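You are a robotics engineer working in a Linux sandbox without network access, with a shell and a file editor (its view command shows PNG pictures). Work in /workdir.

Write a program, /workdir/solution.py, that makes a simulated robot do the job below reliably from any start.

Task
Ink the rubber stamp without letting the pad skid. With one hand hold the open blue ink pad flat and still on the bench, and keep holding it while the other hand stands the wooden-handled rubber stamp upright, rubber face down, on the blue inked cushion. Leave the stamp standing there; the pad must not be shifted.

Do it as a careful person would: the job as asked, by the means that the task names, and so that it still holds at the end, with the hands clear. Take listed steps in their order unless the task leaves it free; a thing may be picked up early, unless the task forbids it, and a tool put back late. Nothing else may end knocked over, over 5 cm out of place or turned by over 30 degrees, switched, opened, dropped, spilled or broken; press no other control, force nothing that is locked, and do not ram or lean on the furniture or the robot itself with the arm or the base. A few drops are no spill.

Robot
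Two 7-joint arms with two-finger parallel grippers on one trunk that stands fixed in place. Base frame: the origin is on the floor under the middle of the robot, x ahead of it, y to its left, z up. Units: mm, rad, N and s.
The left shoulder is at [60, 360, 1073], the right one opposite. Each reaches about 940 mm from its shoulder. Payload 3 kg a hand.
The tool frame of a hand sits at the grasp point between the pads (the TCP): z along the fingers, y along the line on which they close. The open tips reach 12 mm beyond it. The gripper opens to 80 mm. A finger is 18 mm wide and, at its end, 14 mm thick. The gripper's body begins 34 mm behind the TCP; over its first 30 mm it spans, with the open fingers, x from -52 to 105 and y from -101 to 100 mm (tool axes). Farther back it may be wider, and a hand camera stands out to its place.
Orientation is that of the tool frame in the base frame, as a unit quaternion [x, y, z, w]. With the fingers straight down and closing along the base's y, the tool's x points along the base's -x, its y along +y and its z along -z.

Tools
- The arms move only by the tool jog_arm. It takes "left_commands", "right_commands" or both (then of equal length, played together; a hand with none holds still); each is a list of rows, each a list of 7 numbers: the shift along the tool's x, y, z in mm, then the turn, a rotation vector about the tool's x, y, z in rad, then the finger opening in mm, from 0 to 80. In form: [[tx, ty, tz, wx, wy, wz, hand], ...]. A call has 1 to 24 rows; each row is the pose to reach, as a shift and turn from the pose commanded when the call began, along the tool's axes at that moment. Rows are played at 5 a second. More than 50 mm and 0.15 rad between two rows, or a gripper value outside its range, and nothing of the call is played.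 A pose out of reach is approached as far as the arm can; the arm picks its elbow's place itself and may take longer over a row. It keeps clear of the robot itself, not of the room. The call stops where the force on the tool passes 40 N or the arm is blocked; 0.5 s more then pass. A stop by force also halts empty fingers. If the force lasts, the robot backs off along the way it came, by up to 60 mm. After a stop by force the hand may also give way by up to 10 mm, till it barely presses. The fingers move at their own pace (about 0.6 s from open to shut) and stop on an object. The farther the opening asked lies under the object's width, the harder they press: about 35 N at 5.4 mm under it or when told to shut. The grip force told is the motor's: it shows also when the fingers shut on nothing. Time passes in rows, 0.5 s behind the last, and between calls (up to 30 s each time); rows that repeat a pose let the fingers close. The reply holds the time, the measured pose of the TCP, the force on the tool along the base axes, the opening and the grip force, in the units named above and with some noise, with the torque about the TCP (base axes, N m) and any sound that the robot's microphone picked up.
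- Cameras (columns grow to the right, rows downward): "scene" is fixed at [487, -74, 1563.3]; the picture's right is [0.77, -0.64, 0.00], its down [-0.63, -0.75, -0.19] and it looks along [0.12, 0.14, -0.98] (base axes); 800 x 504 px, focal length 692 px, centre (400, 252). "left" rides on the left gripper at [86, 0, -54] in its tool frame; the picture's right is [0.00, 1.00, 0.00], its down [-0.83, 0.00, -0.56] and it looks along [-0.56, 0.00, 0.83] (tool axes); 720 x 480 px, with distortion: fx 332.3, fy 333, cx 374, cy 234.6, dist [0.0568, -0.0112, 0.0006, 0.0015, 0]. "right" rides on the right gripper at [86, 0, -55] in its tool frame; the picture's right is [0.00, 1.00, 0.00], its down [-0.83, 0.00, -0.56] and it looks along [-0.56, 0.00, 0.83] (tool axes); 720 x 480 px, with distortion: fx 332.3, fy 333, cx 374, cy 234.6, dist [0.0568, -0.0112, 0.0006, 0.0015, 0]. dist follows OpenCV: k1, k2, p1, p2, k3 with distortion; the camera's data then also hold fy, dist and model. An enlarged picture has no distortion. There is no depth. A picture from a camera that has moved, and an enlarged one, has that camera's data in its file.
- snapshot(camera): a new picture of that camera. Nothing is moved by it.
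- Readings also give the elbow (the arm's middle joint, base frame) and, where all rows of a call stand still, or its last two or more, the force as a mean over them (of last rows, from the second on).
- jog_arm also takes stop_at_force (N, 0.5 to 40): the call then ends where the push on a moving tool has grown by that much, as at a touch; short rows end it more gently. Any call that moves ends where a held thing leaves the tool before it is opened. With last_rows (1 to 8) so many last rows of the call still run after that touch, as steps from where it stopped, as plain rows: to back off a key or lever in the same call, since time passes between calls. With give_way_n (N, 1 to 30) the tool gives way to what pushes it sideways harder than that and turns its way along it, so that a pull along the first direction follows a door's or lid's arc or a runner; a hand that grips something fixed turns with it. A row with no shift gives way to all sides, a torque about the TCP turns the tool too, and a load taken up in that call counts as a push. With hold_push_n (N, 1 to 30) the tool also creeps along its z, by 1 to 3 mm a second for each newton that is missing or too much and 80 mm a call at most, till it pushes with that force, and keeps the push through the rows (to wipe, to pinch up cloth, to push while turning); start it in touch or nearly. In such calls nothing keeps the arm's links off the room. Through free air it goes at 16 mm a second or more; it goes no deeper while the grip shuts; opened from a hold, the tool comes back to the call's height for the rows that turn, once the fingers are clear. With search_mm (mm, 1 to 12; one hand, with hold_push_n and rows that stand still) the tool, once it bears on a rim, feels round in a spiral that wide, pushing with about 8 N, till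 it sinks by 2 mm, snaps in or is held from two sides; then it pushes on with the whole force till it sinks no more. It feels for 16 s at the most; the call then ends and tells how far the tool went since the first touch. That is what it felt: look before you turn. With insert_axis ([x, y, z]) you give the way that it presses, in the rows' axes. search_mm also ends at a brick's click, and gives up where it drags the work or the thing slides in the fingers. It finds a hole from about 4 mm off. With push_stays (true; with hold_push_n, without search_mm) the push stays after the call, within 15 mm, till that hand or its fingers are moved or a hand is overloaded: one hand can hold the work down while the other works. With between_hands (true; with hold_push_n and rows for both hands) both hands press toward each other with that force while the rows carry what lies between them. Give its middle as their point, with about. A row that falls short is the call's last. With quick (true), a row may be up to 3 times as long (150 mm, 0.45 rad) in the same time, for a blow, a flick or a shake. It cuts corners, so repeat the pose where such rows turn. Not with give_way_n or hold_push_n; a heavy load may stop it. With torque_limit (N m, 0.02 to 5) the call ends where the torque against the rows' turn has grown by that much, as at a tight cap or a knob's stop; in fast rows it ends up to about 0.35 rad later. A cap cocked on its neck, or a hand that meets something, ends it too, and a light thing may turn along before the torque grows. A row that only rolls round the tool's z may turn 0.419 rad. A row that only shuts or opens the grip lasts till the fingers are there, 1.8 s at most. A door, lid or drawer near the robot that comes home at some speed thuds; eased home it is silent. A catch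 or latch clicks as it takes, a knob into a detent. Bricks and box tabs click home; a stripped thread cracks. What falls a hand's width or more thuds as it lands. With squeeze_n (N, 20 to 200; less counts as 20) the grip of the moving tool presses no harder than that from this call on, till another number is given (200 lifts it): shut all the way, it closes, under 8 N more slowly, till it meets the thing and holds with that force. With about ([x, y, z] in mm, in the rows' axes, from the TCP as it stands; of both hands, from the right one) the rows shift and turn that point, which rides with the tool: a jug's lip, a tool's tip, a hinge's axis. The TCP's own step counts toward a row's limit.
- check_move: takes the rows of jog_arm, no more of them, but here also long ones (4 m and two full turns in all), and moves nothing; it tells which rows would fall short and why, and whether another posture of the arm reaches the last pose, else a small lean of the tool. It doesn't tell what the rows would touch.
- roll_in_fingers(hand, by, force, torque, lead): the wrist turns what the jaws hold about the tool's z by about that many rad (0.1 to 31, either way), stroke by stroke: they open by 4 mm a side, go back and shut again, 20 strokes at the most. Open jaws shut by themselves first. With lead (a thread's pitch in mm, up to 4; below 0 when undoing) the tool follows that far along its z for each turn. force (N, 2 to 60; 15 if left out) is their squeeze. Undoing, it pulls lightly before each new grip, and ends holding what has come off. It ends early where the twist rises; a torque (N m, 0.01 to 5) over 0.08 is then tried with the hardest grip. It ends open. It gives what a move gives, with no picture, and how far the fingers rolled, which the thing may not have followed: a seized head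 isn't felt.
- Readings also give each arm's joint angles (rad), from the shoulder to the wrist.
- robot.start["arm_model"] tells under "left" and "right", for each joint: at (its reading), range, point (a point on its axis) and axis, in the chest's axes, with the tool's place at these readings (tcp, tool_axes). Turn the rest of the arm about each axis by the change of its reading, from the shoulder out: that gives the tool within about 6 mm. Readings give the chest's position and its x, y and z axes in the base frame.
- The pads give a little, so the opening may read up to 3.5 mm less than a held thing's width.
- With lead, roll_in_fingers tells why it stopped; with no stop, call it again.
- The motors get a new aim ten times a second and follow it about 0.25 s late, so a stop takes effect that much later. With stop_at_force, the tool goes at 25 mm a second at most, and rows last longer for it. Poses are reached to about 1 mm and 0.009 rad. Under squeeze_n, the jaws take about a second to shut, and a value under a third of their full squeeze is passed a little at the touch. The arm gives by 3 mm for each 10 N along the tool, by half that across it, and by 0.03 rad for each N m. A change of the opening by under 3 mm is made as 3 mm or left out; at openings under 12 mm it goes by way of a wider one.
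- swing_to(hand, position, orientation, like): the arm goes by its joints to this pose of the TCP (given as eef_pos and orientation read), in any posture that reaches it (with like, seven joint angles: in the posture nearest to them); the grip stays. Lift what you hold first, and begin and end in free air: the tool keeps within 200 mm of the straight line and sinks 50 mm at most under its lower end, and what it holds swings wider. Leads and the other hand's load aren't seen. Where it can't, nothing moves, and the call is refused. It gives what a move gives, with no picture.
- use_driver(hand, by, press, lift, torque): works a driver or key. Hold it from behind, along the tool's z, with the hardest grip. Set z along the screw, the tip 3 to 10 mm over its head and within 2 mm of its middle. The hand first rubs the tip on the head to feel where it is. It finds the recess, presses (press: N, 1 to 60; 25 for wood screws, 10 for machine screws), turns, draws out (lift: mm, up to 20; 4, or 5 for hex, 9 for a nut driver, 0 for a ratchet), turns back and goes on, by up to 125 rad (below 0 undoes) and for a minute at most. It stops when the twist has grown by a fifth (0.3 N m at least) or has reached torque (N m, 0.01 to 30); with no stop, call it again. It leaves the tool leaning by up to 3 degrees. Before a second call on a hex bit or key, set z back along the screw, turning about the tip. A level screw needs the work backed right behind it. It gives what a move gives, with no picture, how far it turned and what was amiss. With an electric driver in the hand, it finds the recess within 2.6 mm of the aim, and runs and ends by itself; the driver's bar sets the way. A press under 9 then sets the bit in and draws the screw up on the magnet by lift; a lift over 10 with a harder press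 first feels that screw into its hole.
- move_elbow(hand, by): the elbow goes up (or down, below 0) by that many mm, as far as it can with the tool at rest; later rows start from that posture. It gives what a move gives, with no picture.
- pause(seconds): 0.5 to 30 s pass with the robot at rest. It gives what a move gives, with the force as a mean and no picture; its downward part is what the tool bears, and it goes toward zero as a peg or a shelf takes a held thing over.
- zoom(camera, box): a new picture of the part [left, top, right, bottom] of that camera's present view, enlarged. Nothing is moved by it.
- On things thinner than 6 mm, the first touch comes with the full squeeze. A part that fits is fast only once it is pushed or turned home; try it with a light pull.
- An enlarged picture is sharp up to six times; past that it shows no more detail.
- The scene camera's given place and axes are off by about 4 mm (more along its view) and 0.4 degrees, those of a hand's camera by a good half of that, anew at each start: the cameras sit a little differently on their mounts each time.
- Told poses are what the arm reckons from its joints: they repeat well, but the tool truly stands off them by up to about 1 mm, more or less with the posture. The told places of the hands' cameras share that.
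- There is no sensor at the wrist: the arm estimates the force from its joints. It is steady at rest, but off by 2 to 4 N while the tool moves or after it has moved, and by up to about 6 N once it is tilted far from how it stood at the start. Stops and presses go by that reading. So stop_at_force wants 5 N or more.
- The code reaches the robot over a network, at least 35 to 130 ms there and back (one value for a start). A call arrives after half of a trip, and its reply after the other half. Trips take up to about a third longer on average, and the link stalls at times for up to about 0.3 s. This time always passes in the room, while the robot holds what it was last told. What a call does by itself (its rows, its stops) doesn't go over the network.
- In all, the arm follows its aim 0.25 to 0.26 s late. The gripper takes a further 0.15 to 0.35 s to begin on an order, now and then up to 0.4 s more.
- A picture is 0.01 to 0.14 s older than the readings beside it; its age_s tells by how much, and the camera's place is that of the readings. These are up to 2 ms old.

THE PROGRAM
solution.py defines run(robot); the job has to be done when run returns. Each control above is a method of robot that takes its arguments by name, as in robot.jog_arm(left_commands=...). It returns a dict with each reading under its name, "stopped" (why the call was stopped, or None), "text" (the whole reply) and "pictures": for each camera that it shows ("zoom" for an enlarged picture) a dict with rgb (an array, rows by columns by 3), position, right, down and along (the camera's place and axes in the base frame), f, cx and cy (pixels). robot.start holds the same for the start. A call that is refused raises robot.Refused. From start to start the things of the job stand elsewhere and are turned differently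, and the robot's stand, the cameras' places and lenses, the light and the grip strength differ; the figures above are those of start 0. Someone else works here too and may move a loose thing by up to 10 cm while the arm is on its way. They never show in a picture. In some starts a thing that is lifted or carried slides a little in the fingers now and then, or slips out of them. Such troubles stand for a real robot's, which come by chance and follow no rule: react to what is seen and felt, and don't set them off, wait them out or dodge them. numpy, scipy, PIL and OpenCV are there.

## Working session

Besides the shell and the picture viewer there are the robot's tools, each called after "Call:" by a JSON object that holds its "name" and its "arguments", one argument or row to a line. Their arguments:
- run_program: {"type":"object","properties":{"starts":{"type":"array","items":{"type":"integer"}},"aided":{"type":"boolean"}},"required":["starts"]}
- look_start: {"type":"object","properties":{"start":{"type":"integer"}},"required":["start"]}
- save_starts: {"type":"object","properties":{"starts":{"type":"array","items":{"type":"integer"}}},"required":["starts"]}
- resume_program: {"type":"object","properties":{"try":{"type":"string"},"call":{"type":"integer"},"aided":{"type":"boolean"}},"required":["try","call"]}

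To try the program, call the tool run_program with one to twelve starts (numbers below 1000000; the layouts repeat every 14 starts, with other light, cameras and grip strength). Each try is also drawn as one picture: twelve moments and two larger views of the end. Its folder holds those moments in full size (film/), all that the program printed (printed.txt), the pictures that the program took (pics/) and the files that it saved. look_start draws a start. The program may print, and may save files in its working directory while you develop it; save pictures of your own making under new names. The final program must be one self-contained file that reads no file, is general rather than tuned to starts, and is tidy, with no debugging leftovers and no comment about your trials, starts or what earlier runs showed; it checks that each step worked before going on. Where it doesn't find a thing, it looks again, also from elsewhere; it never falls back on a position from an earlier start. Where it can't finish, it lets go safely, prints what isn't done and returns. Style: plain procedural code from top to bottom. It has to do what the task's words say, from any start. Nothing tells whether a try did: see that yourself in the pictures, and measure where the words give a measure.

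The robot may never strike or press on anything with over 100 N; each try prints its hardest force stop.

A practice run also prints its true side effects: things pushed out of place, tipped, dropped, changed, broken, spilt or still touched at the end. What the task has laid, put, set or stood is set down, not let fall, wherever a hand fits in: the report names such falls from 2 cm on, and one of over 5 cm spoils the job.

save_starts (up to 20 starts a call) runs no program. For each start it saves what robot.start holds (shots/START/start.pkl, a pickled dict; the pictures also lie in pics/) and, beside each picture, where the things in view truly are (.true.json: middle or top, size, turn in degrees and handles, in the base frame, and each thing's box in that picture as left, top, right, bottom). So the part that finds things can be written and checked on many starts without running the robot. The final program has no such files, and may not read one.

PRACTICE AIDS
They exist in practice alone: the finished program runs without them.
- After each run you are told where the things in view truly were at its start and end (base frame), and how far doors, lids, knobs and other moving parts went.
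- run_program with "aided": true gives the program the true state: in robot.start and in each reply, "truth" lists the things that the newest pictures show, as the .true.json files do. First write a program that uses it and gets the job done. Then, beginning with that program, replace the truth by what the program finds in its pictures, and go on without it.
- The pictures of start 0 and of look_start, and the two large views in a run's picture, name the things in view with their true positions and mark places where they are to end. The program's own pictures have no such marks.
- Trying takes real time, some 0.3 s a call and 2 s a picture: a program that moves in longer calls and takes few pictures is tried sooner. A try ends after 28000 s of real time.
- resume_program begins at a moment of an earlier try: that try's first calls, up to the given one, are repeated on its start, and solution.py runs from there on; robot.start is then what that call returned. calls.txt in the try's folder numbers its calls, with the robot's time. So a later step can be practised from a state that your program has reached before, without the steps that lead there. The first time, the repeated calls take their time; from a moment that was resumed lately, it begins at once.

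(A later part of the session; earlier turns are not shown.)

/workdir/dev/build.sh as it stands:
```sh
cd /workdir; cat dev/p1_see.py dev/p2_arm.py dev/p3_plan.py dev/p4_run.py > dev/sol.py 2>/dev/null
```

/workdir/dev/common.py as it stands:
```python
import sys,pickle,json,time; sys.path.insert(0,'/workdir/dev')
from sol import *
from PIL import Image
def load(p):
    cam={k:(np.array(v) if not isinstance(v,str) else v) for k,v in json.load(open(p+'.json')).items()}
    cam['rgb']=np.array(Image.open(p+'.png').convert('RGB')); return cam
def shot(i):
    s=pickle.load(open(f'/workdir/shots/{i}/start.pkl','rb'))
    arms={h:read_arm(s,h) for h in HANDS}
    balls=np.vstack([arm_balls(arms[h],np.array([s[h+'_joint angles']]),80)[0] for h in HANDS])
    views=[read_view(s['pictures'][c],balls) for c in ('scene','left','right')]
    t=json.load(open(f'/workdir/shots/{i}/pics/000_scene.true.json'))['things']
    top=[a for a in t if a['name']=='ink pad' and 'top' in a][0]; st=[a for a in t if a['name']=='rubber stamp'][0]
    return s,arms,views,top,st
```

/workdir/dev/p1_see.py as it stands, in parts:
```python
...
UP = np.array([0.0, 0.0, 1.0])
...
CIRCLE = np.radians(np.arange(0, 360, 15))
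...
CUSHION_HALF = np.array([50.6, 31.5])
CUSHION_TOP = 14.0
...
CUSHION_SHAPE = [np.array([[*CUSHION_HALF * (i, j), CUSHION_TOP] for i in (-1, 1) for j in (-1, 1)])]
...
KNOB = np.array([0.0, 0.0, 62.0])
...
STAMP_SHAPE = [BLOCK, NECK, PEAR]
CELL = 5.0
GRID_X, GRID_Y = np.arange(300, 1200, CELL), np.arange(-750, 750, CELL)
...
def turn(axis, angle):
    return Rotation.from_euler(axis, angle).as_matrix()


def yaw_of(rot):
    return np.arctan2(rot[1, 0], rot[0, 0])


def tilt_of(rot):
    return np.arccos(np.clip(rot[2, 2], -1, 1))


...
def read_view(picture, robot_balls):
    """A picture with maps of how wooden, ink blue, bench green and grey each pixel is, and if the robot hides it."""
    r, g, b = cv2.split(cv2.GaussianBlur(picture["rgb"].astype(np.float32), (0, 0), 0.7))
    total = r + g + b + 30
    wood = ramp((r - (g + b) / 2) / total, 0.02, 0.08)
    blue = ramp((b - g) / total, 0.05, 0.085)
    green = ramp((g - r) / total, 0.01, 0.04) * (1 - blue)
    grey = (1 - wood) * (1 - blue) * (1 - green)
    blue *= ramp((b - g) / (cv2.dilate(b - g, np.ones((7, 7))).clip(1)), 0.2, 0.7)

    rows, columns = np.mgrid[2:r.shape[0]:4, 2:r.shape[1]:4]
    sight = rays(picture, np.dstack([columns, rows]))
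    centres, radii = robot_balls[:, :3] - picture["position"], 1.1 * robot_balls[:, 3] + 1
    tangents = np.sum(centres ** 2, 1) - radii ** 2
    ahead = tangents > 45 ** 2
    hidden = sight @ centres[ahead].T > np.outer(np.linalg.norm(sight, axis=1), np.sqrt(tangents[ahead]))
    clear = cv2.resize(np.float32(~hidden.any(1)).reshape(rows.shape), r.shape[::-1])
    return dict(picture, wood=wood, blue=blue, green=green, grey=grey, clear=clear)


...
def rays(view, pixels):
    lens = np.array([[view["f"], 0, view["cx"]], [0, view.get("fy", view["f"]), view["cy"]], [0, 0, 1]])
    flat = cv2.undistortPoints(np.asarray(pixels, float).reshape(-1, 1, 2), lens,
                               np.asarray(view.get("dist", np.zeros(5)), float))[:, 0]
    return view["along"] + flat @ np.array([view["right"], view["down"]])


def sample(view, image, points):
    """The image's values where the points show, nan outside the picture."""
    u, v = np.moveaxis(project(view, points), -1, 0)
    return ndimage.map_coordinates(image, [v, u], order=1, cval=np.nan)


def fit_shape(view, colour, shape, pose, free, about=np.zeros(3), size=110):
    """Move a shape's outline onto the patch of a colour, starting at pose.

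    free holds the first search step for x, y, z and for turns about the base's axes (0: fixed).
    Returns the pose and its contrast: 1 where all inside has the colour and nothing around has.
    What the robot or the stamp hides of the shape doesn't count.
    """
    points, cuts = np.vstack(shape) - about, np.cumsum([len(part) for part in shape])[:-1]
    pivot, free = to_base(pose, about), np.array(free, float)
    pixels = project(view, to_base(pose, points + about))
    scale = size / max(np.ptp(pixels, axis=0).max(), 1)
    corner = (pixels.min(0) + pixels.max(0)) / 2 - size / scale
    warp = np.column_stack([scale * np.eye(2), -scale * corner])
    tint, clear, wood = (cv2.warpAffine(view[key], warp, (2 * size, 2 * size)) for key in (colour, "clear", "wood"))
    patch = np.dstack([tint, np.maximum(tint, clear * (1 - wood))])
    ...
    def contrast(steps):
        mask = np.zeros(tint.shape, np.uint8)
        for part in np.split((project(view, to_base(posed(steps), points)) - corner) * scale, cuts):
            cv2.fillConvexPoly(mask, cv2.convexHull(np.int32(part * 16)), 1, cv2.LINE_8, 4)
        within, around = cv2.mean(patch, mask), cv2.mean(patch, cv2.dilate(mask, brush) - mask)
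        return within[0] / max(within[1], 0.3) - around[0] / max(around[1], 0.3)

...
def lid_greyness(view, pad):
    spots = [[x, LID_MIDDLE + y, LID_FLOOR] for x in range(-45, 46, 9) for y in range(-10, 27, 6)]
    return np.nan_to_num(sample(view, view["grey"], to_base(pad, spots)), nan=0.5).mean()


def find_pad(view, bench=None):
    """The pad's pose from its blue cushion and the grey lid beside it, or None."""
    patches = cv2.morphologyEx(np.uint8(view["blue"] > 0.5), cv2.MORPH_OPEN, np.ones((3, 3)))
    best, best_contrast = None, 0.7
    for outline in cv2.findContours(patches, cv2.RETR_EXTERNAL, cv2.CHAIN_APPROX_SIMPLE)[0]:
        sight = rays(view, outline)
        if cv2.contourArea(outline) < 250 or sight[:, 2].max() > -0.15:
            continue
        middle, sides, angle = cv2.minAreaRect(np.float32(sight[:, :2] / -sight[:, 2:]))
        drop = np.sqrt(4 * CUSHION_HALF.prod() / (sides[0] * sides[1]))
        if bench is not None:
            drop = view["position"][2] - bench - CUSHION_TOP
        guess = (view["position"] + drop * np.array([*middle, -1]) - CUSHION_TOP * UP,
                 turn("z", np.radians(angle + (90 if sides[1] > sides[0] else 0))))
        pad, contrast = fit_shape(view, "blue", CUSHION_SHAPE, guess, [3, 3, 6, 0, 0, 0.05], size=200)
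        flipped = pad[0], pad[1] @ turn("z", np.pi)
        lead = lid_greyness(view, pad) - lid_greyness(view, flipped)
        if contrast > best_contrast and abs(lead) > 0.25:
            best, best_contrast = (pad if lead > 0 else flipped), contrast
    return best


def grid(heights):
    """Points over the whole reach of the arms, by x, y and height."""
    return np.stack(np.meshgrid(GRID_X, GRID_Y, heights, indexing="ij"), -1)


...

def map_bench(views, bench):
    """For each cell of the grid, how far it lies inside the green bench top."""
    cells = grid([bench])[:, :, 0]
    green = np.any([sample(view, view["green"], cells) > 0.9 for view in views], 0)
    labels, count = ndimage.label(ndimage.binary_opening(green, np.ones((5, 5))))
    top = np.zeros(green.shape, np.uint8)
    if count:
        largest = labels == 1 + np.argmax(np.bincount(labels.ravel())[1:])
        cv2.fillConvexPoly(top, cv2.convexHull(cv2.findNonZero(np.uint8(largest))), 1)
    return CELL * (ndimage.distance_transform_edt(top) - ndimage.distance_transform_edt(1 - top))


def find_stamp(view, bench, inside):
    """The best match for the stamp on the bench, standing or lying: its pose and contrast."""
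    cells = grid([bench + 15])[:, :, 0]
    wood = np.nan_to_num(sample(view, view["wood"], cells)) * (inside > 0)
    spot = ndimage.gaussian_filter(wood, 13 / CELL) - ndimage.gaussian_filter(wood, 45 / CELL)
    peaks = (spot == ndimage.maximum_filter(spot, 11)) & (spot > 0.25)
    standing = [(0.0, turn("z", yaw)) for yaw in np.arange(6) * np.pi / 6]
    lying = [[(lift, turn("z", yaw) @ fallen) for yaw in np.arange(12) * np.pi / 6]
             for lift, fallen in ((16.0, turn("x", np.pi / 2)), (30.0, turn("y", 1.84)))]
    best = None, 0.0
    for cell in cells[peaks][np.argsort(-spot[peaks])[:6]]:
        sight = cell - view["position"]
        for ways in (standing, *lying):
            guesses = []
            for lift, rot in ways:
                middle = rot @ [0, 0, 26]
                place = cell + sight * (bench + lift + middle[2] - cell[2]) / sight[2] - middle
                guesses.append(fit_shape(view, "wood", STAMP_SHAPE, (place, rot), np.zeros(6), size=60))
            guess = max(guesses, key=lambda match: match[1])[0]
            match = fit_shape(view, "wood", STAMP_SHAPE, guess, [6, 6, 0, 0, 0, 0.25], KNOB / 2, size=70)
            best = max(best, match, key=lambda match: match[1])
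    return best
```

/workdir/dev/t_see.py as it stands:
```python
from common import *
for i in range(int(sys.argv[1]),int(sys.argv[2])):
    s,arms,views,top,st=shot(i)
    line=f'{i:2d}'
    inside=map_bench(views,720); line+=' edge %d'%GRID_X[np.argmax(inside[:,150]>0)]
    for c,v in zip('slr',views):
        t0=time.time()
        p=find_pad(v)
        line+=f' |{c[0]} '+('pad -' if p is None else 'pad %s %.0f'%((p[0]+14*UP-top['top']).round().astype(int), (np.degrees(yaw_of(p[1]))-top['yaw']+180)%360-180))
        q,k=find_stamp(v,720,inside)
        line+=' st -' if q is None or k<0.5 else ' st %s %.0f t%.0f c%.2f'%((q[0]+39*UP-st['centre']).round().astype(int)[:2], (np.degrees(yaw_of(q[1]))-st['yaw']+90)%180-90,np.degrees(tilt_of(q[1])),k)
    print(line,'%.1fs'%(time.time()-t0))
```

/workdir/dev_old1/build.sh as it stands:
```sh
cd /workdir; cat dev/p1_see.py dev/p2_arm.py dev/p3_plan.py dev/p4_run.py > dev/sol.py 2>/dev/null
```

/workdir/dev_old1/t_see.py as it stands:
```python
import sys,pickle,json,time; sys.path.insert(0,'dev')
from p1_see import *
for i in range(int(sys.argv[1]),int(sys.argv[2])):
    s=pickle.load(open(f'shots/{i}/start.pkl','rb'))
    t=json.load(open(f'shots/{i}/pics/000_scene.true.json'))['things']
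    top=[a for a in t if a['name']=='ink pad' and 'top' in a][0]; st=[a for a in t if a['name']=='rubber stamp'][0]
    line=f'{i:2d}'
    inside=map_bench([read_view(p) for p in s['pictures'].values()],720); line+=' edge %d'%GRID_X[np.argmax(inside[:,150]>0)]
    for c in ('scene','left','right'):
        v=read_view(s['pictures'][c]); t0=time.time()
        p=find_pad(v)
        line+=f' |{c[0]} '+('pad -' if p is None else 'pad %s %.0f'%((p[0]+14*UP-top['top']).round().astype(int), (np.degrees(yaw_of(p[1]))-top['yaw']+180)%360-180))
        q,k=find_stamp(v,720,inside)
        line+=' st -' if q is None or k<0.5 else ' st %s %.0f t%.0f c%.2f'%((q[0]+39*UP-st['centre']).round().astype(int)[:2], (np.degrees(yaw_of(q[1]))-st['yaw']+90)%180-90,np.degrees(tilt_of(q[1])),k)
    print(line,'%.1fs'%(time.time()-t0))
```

View /workdir/pics/a.png

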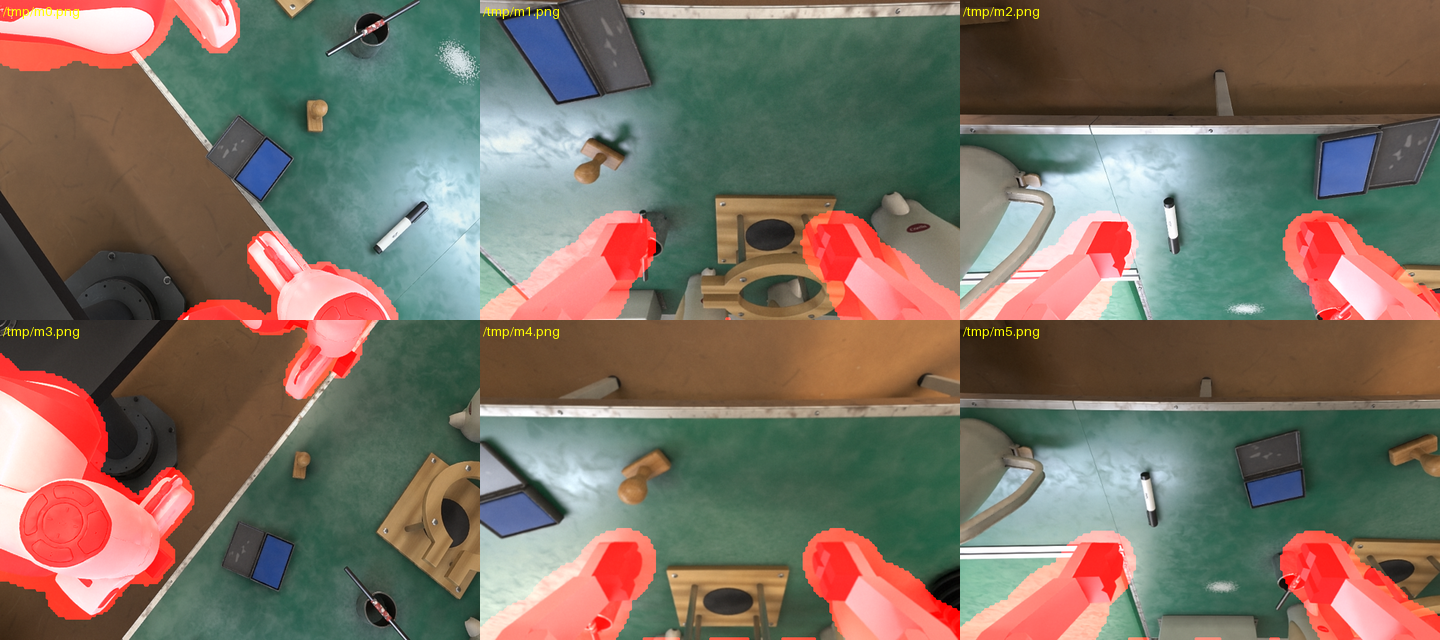

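```bash
cd /workdir && python3 - <<'E'
p=open('dev/p1_see.py').read()
p=p.replace('def fit_shape(view, colour, shape, pose, free, about=np.zeros(3), size=110):','def fit_shape(view, colour, shape, pose, free, about=np.zeros(3), size=110, must_show=1.0):')
p=p.replace("    What the robot or the stamp hides of the shape doesn't count.\n","    Hidden parts don't count against it, as long as the share must_show is in sight.\n")
p=p.replace('return within[0] / max(within[1], 0.3) - around[0] / max(around[1], 0.3)','return within[0] / max(within[1], must_show) - around[0] / max(around[1], must_show)')
p=p.replace('''        pad, contrast = fit_shape(view, "blue", CUSHION_SHAPE, guess, [3, 3, 6, 0, 0, 0.05], size=200)
''','''        pad, contrast = fit_shape(view, "blue", CUSHION_SHAPE, guess, [3, 3, 6, 0, 0, 0.05], size=200,
                                  must_show=1.0 if bench is None else 0.6)
''')
open('dev/p1_see.py','w').write(p)
E
sh dev/build.sh; export OMP_NUM_THREADS=1 OPENBLAS_NUM_THREADS=1; python3 dev/t_see.py 0 30 > /tmp/a.txt & python3 dev/t_see.py 30 60 > /tmp/b.txt; wait; cat /tmp/a.txt /tmp/b.txt | cut -c1-175
```

```text
 0 edge 565 |s pad [1 4 3] 1 st [2 3] -1 t0 c0.91 |l pad [ 2 -3 -6] 0 st [-2  1] 2 t0 c0.80 |r pad [ 4  2 -4] 0 st [111 205] 74 t90 c0.61 0.6s
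 1 edge 665 |s pad [  0   4 -10] -0 st [-1  6] -1 t0 c0.91 |l pad [ 2  0 -2] 1 st [-1  2] 1 t0 c0.86 |r pad [ 5  2 -5] -0 st [-12 -37] 0 t105 c0.59 0.8s
 2 edge 610 |s pad [-4 10 -1] -1 st [-4  9] 0 t0 c0.90 |l pad [-1 -1 -1] -0 st [-4  0] 31 t105 c0.61 |r pad - st [ -8 -11] -2 t0 c0.72 0.8s
 3 edge 605 |s pad [-9 -1  2] 0 st [-10   2] 1 t0 c0.91 |l pad [-1 -9 -5] -0 st [-5 -5] 4 t0 c0.78 |r pad [ 1 -3 -8] 0 st [ -4 -10] 4 t0 c0.88 0.9s
 4 edge 565 |s pad [2 1 5] -0 st [0 1] -1 t0 c0.90 |l pad [-3  1 -2] -0 st [-6  0] -5 t0 c0.83 |r pad [-4 -1  3] -0 st [385  52] -24 t90 c0.52 0.3s
 5 edge 615 |s pad [ 0 -4 -6] -1 st [ 0 -3] -1 t0 c0.91 |l pad - st [-1 -1] -0 t0 c0.88 |r pad [ 0  3 -4] -1 st - 0.7s
 6 edge 615 |s pad [  1   5 -13] 0 st [4 3] -1 t0 c0.93 |l pad - st [ 2 -3] -10 t0 c0.85 |r pad [ 0 -1  2] 0 st [247  74] 27 t90 c0.54 0.6s
 7 edge 610 |s pad [-5 -3 -4] 0 st [-5 -2] -0 t0 c0.93 |l pad [  5 -10 -14] -0 st [-2 -3] -1 t0 c0.86 |r pad [-1  5  0] 0 st [253 -84] 51 t105 c0.51 0.9s
 8 edge 665 |s pad [ 3 -2  0] 0 st [ 2 -1] 0 t0 c0.92 |l pad [ 2 -5 -6] -1 st [0 0] 2 t0 c0.88 |r pad [ 2 -1 -4] -0 st [ 0 -5] -5 t0 c0.86 0.8s
 9 edge 615 |s pad [-1 -1 -8] 1 st [-1 -3] -1 t0 c0.92 |l pad [ 1 -6  0] 0 st [-4 -1] 27 t105 c0.61 |r pad [ 1 -1 -1] 0 st [1 1] -2 t0 c0.76 0.8s
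10 edge 555 |s pad [ -2   2 -10] 0 st [-2  1] 1 t0 c0.91 |l pad [-2 -1  4] 1 st [ 0 -3] 2 t0 c0.91 |r pad [ 2  2 -2] 0 st [290  82] 50 t90 c0.54 0.7s
11 edge 565 |s pad [-1  2 13] -0 st [-1  3] 1 t0 c0.92 |l pad - st [-2  0] -0 t0 c0.90 |r pad [ 3  0 -1] -0 st - 0.8s
12 edge 565 |s pad [-1  0  3] 1 st [-4  2] -5 t0 c0.85 |l pad [ 23 -18 -18] 2 st [3 1] -1 t0 c0.92 |r pad [ 4  1 -6] 1 st - 0.6s
13 edge 660 |s pad [ 6  4 -5] 1 st [4 6] 2 t0 c0.89 |l pad [ 0 -4 -9] 1 st [-6  3] -3 t0 c0.82 |r pad - st - 0.4s
14 edge 560 |s pad [ -3  11 -14] 0 st [-6  7] -2 t0 c0.91 |l pad [ 12 -13 -19] -2 st [-1  0] 0 t0 c0.86 |r pad - st [-1 -7] -0 t0 c0.80 0.5s
15 edge 665 |s pad [-3 -7 -8] 0 st [-3 -6] 2 t0 c0.87 |l pad - st - |r pad [1 0 0] -0 st - 0.6s
16 edge 610 |s pad [ 0  8 -4] 0 st [-1  7] -2 t0 c0.90 |l pad [ 2 -7 -6] -0 st [-3 -1] 3 t0 c0.86 |r pad [ 0  2 -1] -0 st - 0.7s
17 edge 615 |s pad [3 0 2] 0 st [2 1] 1 t0 c0.91 |l pad [ 1 -4 -5] -0 st [-2 -1] -2 t0 c0.81 |r pad [1 0 0] 0 st [ 0 -1] 0 t0 c0.90 0.7s
18 edge 565 |s pad [ 1  1 -6] 0 st [0 1] -1 t0 c0.91 |l pad - st [ 0 -2] -4 t0 c0.87 |r pad [-1  0  0] -0 st [214  39] 89 t105 c0.51 0.7s
19 edge 610 |s pad [-8  4  7] 1 st [-9  5] -2 t0 c0.91 |l pad [-2  4  3] 0 st [2 0] 3 t0 c0.86 |r pad [0 1 2] 0 st [259 -66] 21 t105 c0.53 0.5s
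20 edge 615 |s pad [ 0 -2  5] 1 st [-4 -2] 0 t0 c0.91 |l pad [-1 -3 -1] 0 st [-1 -2] 6 t0 c0.89 |r pad [ 0 -1  0] 0 st [2 1] -4 t0 c0.68 0.8s
21 edge 615 |s pad [-3 -7  1] 0 st [-4 -7] 0 t0 c0.88 |l pad [-2 -2 -2] -0 st [-3 -1] -2 t0 c0.88 |r pad - st [ 213 -543] -3 t105 c0.51 0.5s
22 edge 665 |s pad [-2 -1 -7] -0 st [-1  1] 1 t0 c0.90 |l pad [ 3 -4 -3] 0 st [ 0 -1] 3 t0 c0.86 |r pad [-1  0 -3] 0 st [-4 -4] -3 t0 c0.83 0.7s
23 edge 615 |s pad [ 5 -4  2] 0 st [6 0] -1 t0 c0.93 |l pad [-1 -5  3] 0 st [-1 -3] 3 t0 c0.93 |r pad [ 0 -2 -5] 0 st [408 114] 26 t90 c0.52 0.8s
24 edge 560 |s pad [-4 -6  8] 0 st [-7 -7] 0 t0 c0.89 |l pad [3 1 0] 0 st [4 1] 4 t0 c0.83 |r pad [-3  0  1] -0 st [-1  2] -5 t0 c0.62 0.7s
25 edge 565 |s pad [ 2 -5  6] -1 st [ 3 -5] 4 t0 c0.89 |l pad [-7  5  5] -0 st [-1 -1] -7 t0 c0.73 |r pad [-3 -2  3] -0 st [465  90] 52 t90 c0.59 0.7s
26 edge 565 |s pad [  2 -12   1] 0 st [ 3 -8] -0 t0 c0.83 |l pad [ 6 -2 -7] 1 st [3 0] -3 t0 c0.89 |r pad [-1 -3  0] 0 st [0 0] -4 t0 c0.64 0.7s
27 edge 660 |s pad [-8  0 -4] -0 st [-7  1] -0 t0 c0.93 |l pad [-1 -7 -1] 0 st [-1 -4] -3 t0 c0.90 |r pad [ 3  0 -4] 1 st - 0.7s
28 edge 560 |s pad [-3  1 -6] 1 st [-5  1] -1 t0 c0.90 |l pad [-1 -6 -4] 1 st [-3 -4] 2 t0 c0.86 |r pad [1 0 0] 0 st [120 261] -66 t90 c0.59 0.7s
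29 edge 665 |s pad [-2 -6 -6] -0 st [-1 -6] -1 t0 c0.93 |l pad - st [-1 -2] -4 t0 c0.87 |r pad [ 3  1 -7] -0 st - 0.8s
30 edge 615 |s pad [ 0  2 -9] -0 st [2 2] 2 t0 c0.84 |l pad [-1 -2  1] -0 st [-4  0] 30 t105 c0.60 |r pad [ 262   69 -188] 90 st [4 1] 0 t0 c0.82 0.9s
31 edge 610 |s pad [ 8  3 -6] 0 st [6 4] 1 t0 c0.93 |l pad [ 1 -7 -5] -0 st [-1 -3] -0 t0 c0.87 |r pad [ 0  2 -4] 0 st - 0.5s
32 edge 565 |s pad [-1 -1 -9] -0 st [-2 -1] 1 t0 c0.90 |l pad - st [-4  0] -1 t0 c0.90 |r pad [ 4 -2  0] -0 st - 0.7s
33 edge 615 |s pad [-3  1 -3] 1 st [-4  4] -1 t0 c0.93 |l pad - st [-6 -1] 4 t0 c0.88 |r pad [ 2 -1 -5] 1 st - 0.8s
34 edge 615 |s pad [ 2 -3 -6] 0 st [ 3 -3] -0 t0 c0.90 |l pad - st [-2  1] -13 t0 c0.82 |r pad [-1  0 -2] 0 st [214  74] 72 t105 c0.54 0.4s
35 edge 615 |s pad [-1 -1 -1] 0 st [-2  1] 1 t0 c0.91 |l pad [ 6 -2 -1] 0 st [ 5 -1] -3 t0 c0.86 |r pad [ 1 -2 -1] -0 st - 0.6s
36 edge 660 |s pad [  0   0 -12] 0 st [1 3] -1 t0 c0.91 |l pad - st [-5 -1] 4 t0 c0.87 |r pad [-5 -2 -4] -0 st [-9 -7] -8 t0 c0.83 0.7s
37 edge 615 |s pad [-1 -3  3] 0 st [-2 -2] 1 t0 c0.92 |l pad [ 2  0 -3] 0 st [1 3] 2 t0 c0.90 |r pad [2 0 5] -0 st - 0.8s
38 edge 565 |s pad [ 3  0 -9] 1 st [1 1] -0 t0 c0.90 |l pad - st [-4  3] 3 t0 c0.84 |r pad [  7   8 -15] -2 st - 0.7s
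39 edge 565 |s pad [ 2 -2 -5] -1 st [ 4 -3] -0 t0 c0.90 |l pad - st [-1  1] -5 t0 c0.83 |r pad [ 1  1 -3] -0 st - 0.5s
40 edge 565 |s pad [ -2  -1 -13] 0 st [-3  0] 0 t0 c0.90 |l pad [ 5 -5 -8] 1 st [-2 -1] -3 t0 c0.89 |r pad [-1  0 -2] 0 st [425 126] -31 t90 c0.51 0.7s
41 edge 665 |s pad [ -3  -5 -15] 0 st [ 0 -3] -1 t0 c0.91 |l pad [ 0  0 -6] 1 st [-4  2] -4 t0 c0.87 |r pad [ 1 -5 -2] 0 st [-1 -7] -11 t0 c0.78 0.9s
42 edge 565 |s pad [ 0  0 -6] 0 st [-1 -1] -0 t0 c0.91 |l pad [ 4 -2 -7] 0 st [-19  13] 15 t90 c0.59 |r pad [ 2 -1 -2] 0 st [-1 -4] -2 t0 c0.60 0.8s
43 edge 665 |s pad [-4 -4 -6] 0 st [-6 -4] 1 t0 c0.89 |l pad [ 1 -3 -4] 0 st [-3  0] -2 t0 c0.89 |r pad [ 1  2 -6] -0 st [ 159 -198] 35 t90 c0.53 0.7s
44 edge 610 |s pad [-4  1  2] -1 st [-4  3] 0 t0 c0.91 |l pad [-1  1  2] -0 st [ 1 -1] 0 t0 c0.54 |r pad - st [-3 -4] -10 t0 c0.67 0.5s
45 edge 615 |s pad [-1  5 -7] 0 st [-3  6] 1 t0 c0.92 |l pad [ 4 -4 -9] 1 st [0 1] 4 t0 c0.85 |r pad [ 4 -1 -3] 0 st [ 0 -4] 2 t0 c0.82 0.8s
46 edge 560 |s pad [ -5  -7 -10] -0 st [-6 -7] 1 t0 c0.89 |l pad [-1 -2  2] -0 st [-20   0] -2 t105 c0.84 |r pad [ 0  1 -5] -0 st - 0.4s
47 edge 615 |s pad [ 4 -7 -4] 0 st [ 6 -7] -2 t0 c0.90 |l pad [ 2 -4 -8] 0 st [-3  1] -1 t0 c0.91 |r pad [ 2  1 -4] 0 st - 0.7s
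48 edge 615 |s pad [ 7 -4  2] 1 st [ 5 -5] 1 t0 c0.91 |l pad [ 3 -4 -8] 0 st [ 0 -2] 4 t0 c0.85 |r pad [-2 -3  1] 0 st [0 0] -6 t0 c0.66 0.7s
49 edge 615 |s pad [ 1 -5 -5] -0 st [ 0 -5] 1 t0 c0.92 |l pad [ 8 -3 -9] 0 st [0 2] -6 t0 c0.82 |r pad [ 3  5 -6] 0 st [252 -19] -72 t90 c0.51 0.6s
50 edge 665 |s pad [  6   2 -15] 0 st [ 4 -3] -2 t0 c0.89 |l pad [ 3 -2  0] 0 st [2 0] 5 t0 c0.90 |r pad [ 1  2 -6] 1 st - 0.5s
51 edge 610 |s pad [6 2 2] 0 st [5 3] -0 t0 c0.92 |l pad - st [2 2] 3 t0 c0.88 |r pad [-8 -1 -1] 0 st [218   4] -44 t105 c0.53 0.7s
52 edge 565 |s pad [ 5  0 -4] 0 st [5 0] 1 t0 c0.91 |l pad [ 3 -4 -4] 1 st [ 1 -2] 2 t0 c0.88 |r pad [ 2  3 -4] 0 st [399 179] 10 t90 c0.51 0.6s
53 edge 565 |s pad [-3  5 10] -0 st [-2  6] 1 t0 c0.80 |l pad - st [-4  0] -1 t0 c0.90 |r pad [-1 -1  2] -1 st [ 124 -151] 34 t105 c0.53 0.6s
54 edge 560 |s pad [-3  9 -4] -0 st [-5 10] 1 t0 c0.89 |l pad - st [ 0 -1] -2 t0 c0.93 |r pad - st [282   9] -83 t90 c0.57 0.7s
55 edge 665 |s pad [-3 -2 -2] 0 st [-4  1] 0 t0 c0.87 |l pad [  8 -11  -2] 1 st [ 7 -3] 1 t0 c0.89 |r pad [1 1 2] 1 st [261 196] -41 t90 c0.60 0.5s
56 edge 565 |s pad [ 3 -2  2] 0 st [ 4 -3] -1 t0 c0.91 |l pad [ 1 -4 -2] 1 st [-1 -2] 0 t0 c0.87 |r pad - st [10  9] 3 t105 c0.64 0.7s
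57 edge 665 |s pad [  2  -7 -13] -0 st [-1 -5] -2 t0 c0.93 |l pad - st [-1  1] -4 t0 c0.85 |r pad [ 8  1 -9] 0 st [-1 -6] -3 t0 c0.88 0.9s
58 edge 615 |s pad [  0  -2 -18] -1 st [-2 -1] 0 t0 c0.91 |l pad [-1  1  0] -0 st [-3  0] 33 t105 c0.59 |r pad [ 4  2 -4] -0 st [2 2] -4 t0 c0.83 0.7s
59 edge 615 |s pad [ 2 -5 -3] -0 st [ 1 -4] 0 t0 c0.92 |l pad [ 0 -3 -7] 0 st [-3  1] 2 t0 c0.81 |r pad [ 2  1 -2] -0 st [373  95] 73 t90 c0.58 0.4s
```

```bash
cd /workdir && python3 - <<'E'
p=open('dev/p1_see.py').read()
p=p.replace('''    clear = cv2.resize(np.float32(~hidden.any(1)).reshape(rows.shape), r.shape[::-1])
''','''    clear = cv2.resize(np.float32(~hidden.any(1)).reshape(rows.shape), r.shape[::-1])
    clear[[0, -1]] = clear[:, [0, -1]] = 0
''')
old=p[p.index('def find_pad('):p.index('def grid(heights)')]
new='''def find_pad(view, bench):
    """The pad's pose from its blue cushion and the grey lid beside it, or None.

    While the bench's height is None, the cushion has to show whole: its size then tells its distance.
    """
    patches = cv2.morphologyEx(np.uint8(view["blue"] > 0.5), cv2.MORPH_OPEN, np.ones((3, 3)))
    best, best_contrast = None, 0.7
    for outline in cv2.findContours(patches, cv2.RETR_EXTERNAL, cv2.CHAIN_APPROX_SIMPLE)[0]:
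        sight, cut_off = rays(view, outline), view["clear"][outline[..., 1], outline[..., 0]].min() < 0.5
        if cv2.contourArea(outline) < 250 or sight[:, 2].max() > -0.15 or (cut_off and bench is None):
            continue
        middle, sides, angle = cv2.minAreaRect(np.float32(sight[:, :2] / -sight[:, 2:]))
        drop = np.sqrt(4 * CUSHION_HALF.prod() / (sides[0] * sides[1]))
        if bench is not None:
            drop = view["position"][2] - bench - CUSHION_TOP
        guess = (view["position"] + drop * np.array([*middle, -1]) - CUSHION_TOP * UP,
                 turn("z", np.radians(angle + (90 if sides[1] > sides[0] else 0))))
        pad, contrast = fit_shape(view, "blue", CUSHION_SHAPE, guess, [3, 3, 6, 0, 0, 0.05], size=200,
                                  must_show=1.0 if bench is None else 0.6)
        flipped = pad[0], pad[1] @ turn("z", np.pi)
        lead = lid_greyness(view, pad) - lid_greyness(view, flipped)
        if contrast > best_contrast and abs(lead) > 0.25:
            best, best_contrast = (pad if lead > 0 else flipped), contrast
    return best


'''
p=p.replace(old,new)
old=p[p.index('def map_bench('):]
new='''def map_bench(views, bench):
    """For each cell of the grid, how far it lies inside the bench top, and inside its bare green parts."""
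    cells = grid([bench])[:, :, 0]
    green = np.any([sample(view, view["green"], cells) > 0.9 for view in views], 0)
    labels, count = ndimage.label(ndimage.binary_opening(green, np.ones((5, 5))))
    top = np.zeros(green.shape, np.uint8)
    if count:
        largest = labels == 1 + np.argmax(np.bincount(labels.ravel())[1:])
        cv2.fillConvexPoly(top, cv2.convexHull(cv2.findNonZero(np.uint8(largest))), 1)
    inside = ndimage.distance_transform_edt(top) - ndimage.distance_transform_edt(1 - top)
    return CELL * inside, CELL * ndimage.distance_transform_edt(green & (top > 0))


def match_stamp(view, stamp):
    return fit_shape(view, "wood", STAMP_SHAPE, stamp, [6, 6, 0, 0, 0, 0.25], KNOB / 2, size=70)


def list_stamps(view, bench, inside):
    """Poses in which the stamp, standing or lying, fits a wooden patch on the bench."""
    cells = grid([bench + 15])[:, :, 0]
    wood = np.nan_to_num(sample(view, view["wood"], cells)) * (inside > 0)
    spot = ndimage.gaussian_filter(wood, 13 / CELL) - ndimage.gaussian_filter(wood, 45 / CELL)
    peaks = (spot == ndimage.maximum_filter(spot, 11)) & (spot > 0.25)
    standing = [(0.0, turn("z", yaw)) for yaw in CIRCLE[:12:2]]
    lying = [[(lift, turn("z", yaw) @ fallen) for yaw in CIRCLE[::2]]
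             for lift, fallen in ((16.0, turn("x", np.pi / 2)), (30.0, turn("y", 1.84)))]
    matches = []
    for cell in cells[peaks][np.argsort(-spot[peaks])[:6]]:
        sight = cell - view["position"]
        for ways in (standing, *lying):
            guesses = []
            for lift, rot in ways:
                middle = rot @ [0, 0, 26]
                place = cell + sight * (bench + lift + middle[2] - cell[2]) / sight[2] - middle
                guesses.append(fit_shape(view, "wood", STAMP_SHAPE, (place, rot), np.zeros(6), size=60))
            matches.append(match_stamp(view, max(guesses, key=lambda match: match[1])[0]))
    return [stamp for stamp, contrast in matches if contrast > 0.74]


def find_stamp(views, bench, inside):
    """The stamp's pose that all views together bear out best, or None."""
    return max((stamp for view in views for stamp in list_stamps(view, bench, inside)), default=None,
               key=lambda stamp: sum(match_stamp(view, stamp)[1] ** 5 for view in views))
'''
p=p.replace(old,new)
open('dev/p1_see.py','w').write(p)
E
cat > dev/t_see.py <<'E'
from common import *
for i in range(int(sys.argv[1]),int(sys.argv[2])):
    s,arms,views,top,st=shot(i); t0=time.time()
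    line=f'{i:2d}'
    pads=[find_pad(v,None) for v in views]
    for c,p in zip('slr',pads):
        line+=f' |{c[0]} '+('pad -' if p is None else 'pad %s %.0f'%((p[0]+14*UP-top['top']).round().astype(int), (np.degrees(yaw_of(p[1]))-top['yaw']+180)%360-180))
    b=np.median([p[0][2] for p in pads if p is not None])
    inside,bare=map_bench(views,b); line+=' bench %.0f edge %d'%(b,GRID_X[np.argmax(inside[:,150]>0)])
    q=find_stamp(views,b,inside)
    line+=' st -' if q is None else ' st %s %.0f t%.0f'%((q[0]+39*UP-st['centre']).round().astype(int)[:2], (np.degrees(yaw_of(q[1]))-st['yaw']+90)%180-90,np.degrees(tilt_of(q[1])))
    print(line,'%.1fs'%(time.time()-t0))
E
sh dev/build.sh; export OMP_NUM_THREADS=1 OPENBLAS_NUM_THREADS=1; python3 dev/t_see.py 0 30 > /tmp/a.txt & python3 dev/t_see.py 30 60 > /tmp/b.txt; wait; cat /tmp/a.txt /tmp/b.txt | cut -c1-175
```

```text
 0 |s pad [1 4 3] 1 |l pad [ 2 -3 -6] 0 |r pad [ 4  2 -4] 0 bench 716 edge 565 st [4 4] -1 t0 3.4s
 1 |s pad [  0   4 -10] -0 |l pad - |r pad [ 5  2 -5] -0 bench 713 edge 665 st [ 5 -4] 3 t0 3.1s
 2 |s pad [-4 10 -1] -1 |l pad [-1 -1 -1] -0 |r pad - bench 719 edge 610 st [-4 10] 1 t0 3.2s
 3 |s pad [-9 -1  2] 0 |l pad [-1 -9 -5] -0 |r pad [ 1 -3 -8] 0 bench 715 edge 605 st [ 1 -7] 2 t0 4.3s
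 4 |s pad [2 1 5] -0 |l pad [-3  1 -2] -0 |r pad [-4 -1  3] -0 bench 723 edge 560 st [-4 -1] -5 t0 3.1s
 5 |s pad [ 0 -4 -6] -1 |l pad - |r pad [ 0  3 -4] -1 bench 715 edge 615 st [ 0 -2] -0 t0 3.3s
 6 |s pad [  1   5 -13] 0 |l pad - |r pad [ 0 -1  2] 0 bench 714 edge 620 st [4 5] -1 t0 3.4s
 7 |s pad [-5 -3 -4] 0 |l pad [  5 -10 -14] -0 |r pad [-1  5  0] 0 bench 716 edge 610 st [ 0 -3] -1 t0 4.3s
 8 |s pad [ 3 -2  0] 0 |l pad - |r pad - bench 720 edge 665 st [ 2 -1] 0 t0 3.2s
 9 |s pad [-1 -1 -8] 1 |l pad - |r pad [ 1 -1 -1] 0 bench 715 edge 615 st [4 5] -3 t0 4.0s
10 |s pad [ -2   2 -10] 0 |l pad [-2 -1  4] 1 |r pad [ 2  2 -2] 0 bench 718 edge 555 st [-2  2] 1 t0 3.9s
11 |s pad [-1  2 13] -0 |l pad - |r pad [ 3  0 -1] -0 bench 726 edge 560 st [-1  2] 1 t0 3.1s
12 |s pad [-1  0  3] 1 |l pad - |r pad - bench 723 edge 565 st [1 1] -3 t0 2.8s
13 |s pad [ 6  4 -5] 1 |l pad [ 0 -4 -9] 1 |r pad - bench 713 edge 665 st [6 7] 2 t0 2.8s
14 |s pad [ -3  11 -14] 0 |l pad - |r pad - bench 706 edge 565 st [ 11 -14] 1 t0 3.6s
15 |s pad [-3 -7 -8] 0 |l pad - |r pad [1 0 0] -0 bench 716 edge 665 st [-4 -5] -1 t0 2.5s
16 |s pad [ 0  8 -4] 0 |l pad [ 2 -7 -6] -0 |r pad [ 0  2 -1] -0 bench 716 edge 615 st [ 1 -4] 2 t0 4.0s
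17 |s pad [3 0 2] 0 |l pad [ 1 -4 -5] -0 |r pad [1 0 0] 0 bench 720 edge 615 st [2 1] 0 t0 4.5s
18 |s pad [ 1  1 -6] 0 |l pad - |r pad [-1  0  0] -0 bench 717 edge 565 st [ 3 -3] -4 t0 3.1s
19 |s pad [-8  4  7] 1 |l pad [-2  4  3] 0 |r pad - bench 725 edge 610 st [-4  1] 4 t0 3.4s
20 |s pad [ 0 -2  5] 1 |l pad [-1 -3 -1] 0 |r pad - bench 722 edge 615 st [-3 -3] -1 t0 2.3s
21 |s pad [-3 -7  1] 0 |l pad [-2 -2 -2] -0 |r pad - bench 720 edge 615 st [-5 -7] 1 t0 3.6s
22 |s pad [-2 -1 -7] -0 |l pad - |r pad [-1  0 -3] 0 bench 715 edge 665 st [-3  2] 2 t0 3.8s
23 |s pad [ 5 -4  2] 0 |l pad [-1 -5  3] 0 |r pad [ 0 -2 -5] 0 bench 722 edge 615 st [-1 -3] 2 t0 4.4s
24 |s pad [-4 -6  8] 0 |l pad - |r pad - bench 728 edge 560 st [-3 10] 5 t0 2.8s
25 |s pad [ 2 -5  6] -1 |l pad [-7  5  5] -0 |r pad [-3 -2  3] -0 bench 725 edge 560 st [ 3 -6] 3 t0 3.5s
26 |s pad [  2 -12   1] 0 |l pad - |r pad [-1 -3  0] 0 bench 721 edge 565 st [  3 -10] -2 t0 2.7s
27 |s pad [-8  0 -4] -0 |l pad - |r pad - bench 716 edge 655 st [-6  1] -0 t0 2.8s
28 |s pad [-3  1 -6] 1 |l pad [-1 -6 -4] 1 |r pad [1 0 0] 0 bench 716 edge 560 st [-4  1] -2 t0 3.8s
29 |s pad [-2 -6 -6] -0 |l pad - |r pad [ 3  1 -7] -0 bench 714 edge 665 st [ 5 -4] 2 t0 3.6s
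30 |s pad [ 0  2 -9] -0 |l pad [-1 -2  1] -0 |r pad - bench 716 edge 615 st [1 3] 2 t0 3.7s
31 |s pad [ 8  3 -6] 0 |l pad [ 1 -7 -5] -0 |r pad [ 0  2 -4] 0 bench 715 edge 615 st [7 6] 1 t0 4.1s
32 |s pad [-1 -1 -9] -0 |l pad - |r pad [ 4 -2  0] -0 bench 715 edge 565 st [-2  0] -0 t0 3.7s
33 |s pad [-3  1 -3] 1 |l pad - |r pad - bench 717 edge 610 st [-1 -2] 2 t0 3.4s
34 |s pad - |l pad - |r pad [-1  0 -2] 0 bench 718 edge 615 st [3 0] -13 t0 2.7s
35 |s pad [-1 -1 -1] 0 |l pad [ 6 -2 -1] 0 |r pad [ 1 -2 -1] -0 bench 719 edge 615 st [ 5 -1] -2 t0 3.6s
36 |s pad [  0   0 -12] 0 |l pad - |r pad - bench 708 edge 665 st [2 4] -0 t0 3.6s
37 |s pad [-1 -3  3] 0 |l pad [ 2  0 -3] 0 |r pad [2 0 5] -0 bench 723 edge 615 st [-2 -3] 1 t0 3.7s
38 |s pad [ 3  0 -9] 1 |l pad - |r pad - bench 711 edge 570 st [ 4 -1] 4 t0 3.3s
39 |s pad [ 2 -2 -5] -1 |l pad - |r pad [ 1  1 -3] -0 bench 716 edge 565 st [ 4 -2] -0 t0 3.3s
40 |s pad [ -2  -1 -13] 0 |l pad - |r pad [-1  0 -2] 0 bench 712 edge 565 st [ 3 -2] -2 t0 3.7s
41 |s pad [ -3  -5 -15] 0 |l pad [ 0  0 -6] 1 |r pad [ 1 -5 -2] 0 bench 714 edge 665 st [-1 -3] -0 t0 3.4s
42 |s pad [ 0  0 -6] 0 |l pad [ 4 -2 -7] 0 |r pad [ 2 -1 -2] 0 bench 714 edge 565 st [ 0 -1] -1 t0 3.7s
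43 |s pad [-4 -4 -6] 0 |l pad - |r pad [ 1  2 -6] -0 bench 714 edge 665 st [-7 -3] 1 t0 3.0s
44 |s pad [-4  1  2] -1 |l pad - |r pad - bench 722 edge 610 st [-4  3] -0 t0 2.9s
45 |s pad [-1  5 -7] 0 |l pad - |r pad [ 4 -1 -3] 0 bench 715 edge 615 st [ 2 -1] 1 t0 3.3s
46 |s pad [ -5  -7 -10] -0 |l pad [-1 -2  2] -0 |r pad [ 0  1 -5] -0 bench 715 edge 560 st [-5 -6] 2 t0 2.9s
47 |s pad [ 4 -7 -4] 0 |l pad [ 2 -4 -8] 0 |r pad [ 2  1 -4] 0 bench 716 edge 615 st [1 0] -0 t0 4.0s
48 |s pad [ 7 -4  2] 1 |l pad - |r pad - bench 722 edge 615 st [-3 -2] 3 t0 2.5s
49 |s pad [ 1 -5 -5] -0 |l pad [ 8 -3 -9] 0 |r pad [ 3  5 -6] 0 bench 714 edge 615 st [ 2 -4] 0 t0 3.3s
50 |s pad [  6   2 -15] 0 |l pad [ 3 -2  0] 0 |r pad - bench 712 edge 665 st [ 8 -3] 4 t0 2.6s
51 |s pad [6 2 2] 0 |l pad - |r pad [-8 -1 -1] 0 bench 720 edge 610 st [1 2] 3 t0 2.9s
52 |s pad [ 5  0 -4] 0 |l pad [ 3 -4 -4] 1 |r pad [ 2  3 -4] 0 bench 716 edge 570 st [ 4 -3] 2 t0 4.2s
53 |s pad [-3  5 10] -0 |l pad - |r pad [-1 -1  2] -1 bench 726 edge 565 st [-9 -3] -2 t0 2.6s
54 |s pad [-3  9 -4] -0 |l pad - |r pad - bench 716 edge 560 st [ 1 -2] -1 t0 2.3s
55 |s pad [-3 -2 -2] 0 |l pad - |r pad - bench 718 edge 665 st [10 -4] 1 t0 1.9s
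56 |s pad [ 3 -2  2] 0 |l pad - |r pad - bench 722 edge 565 st [-4  1] 4 t0 2.3s
57 |s pad [  2  -7 -13] -0 |l pad - |r pad [ 8  1 -9] 0 bench 709 edge 665 st [ 2 -5] -1 t0 2.5s
58 |s pad [  0  -2 -18] -1 |l pad [-1  1  0] -0 |r pad [ 4  2 -4] -0 bench 716 edge 615 st [ 3 -3] 5 t0 2.7s
59 |s pad [ 2 -5 -3] -0 |l pad [ 0 -3 -7] 0 |r pad [ 2  1 -2] -0 bench 717 edge 615 st [ 0 -3] 1 t0 1.8s
```

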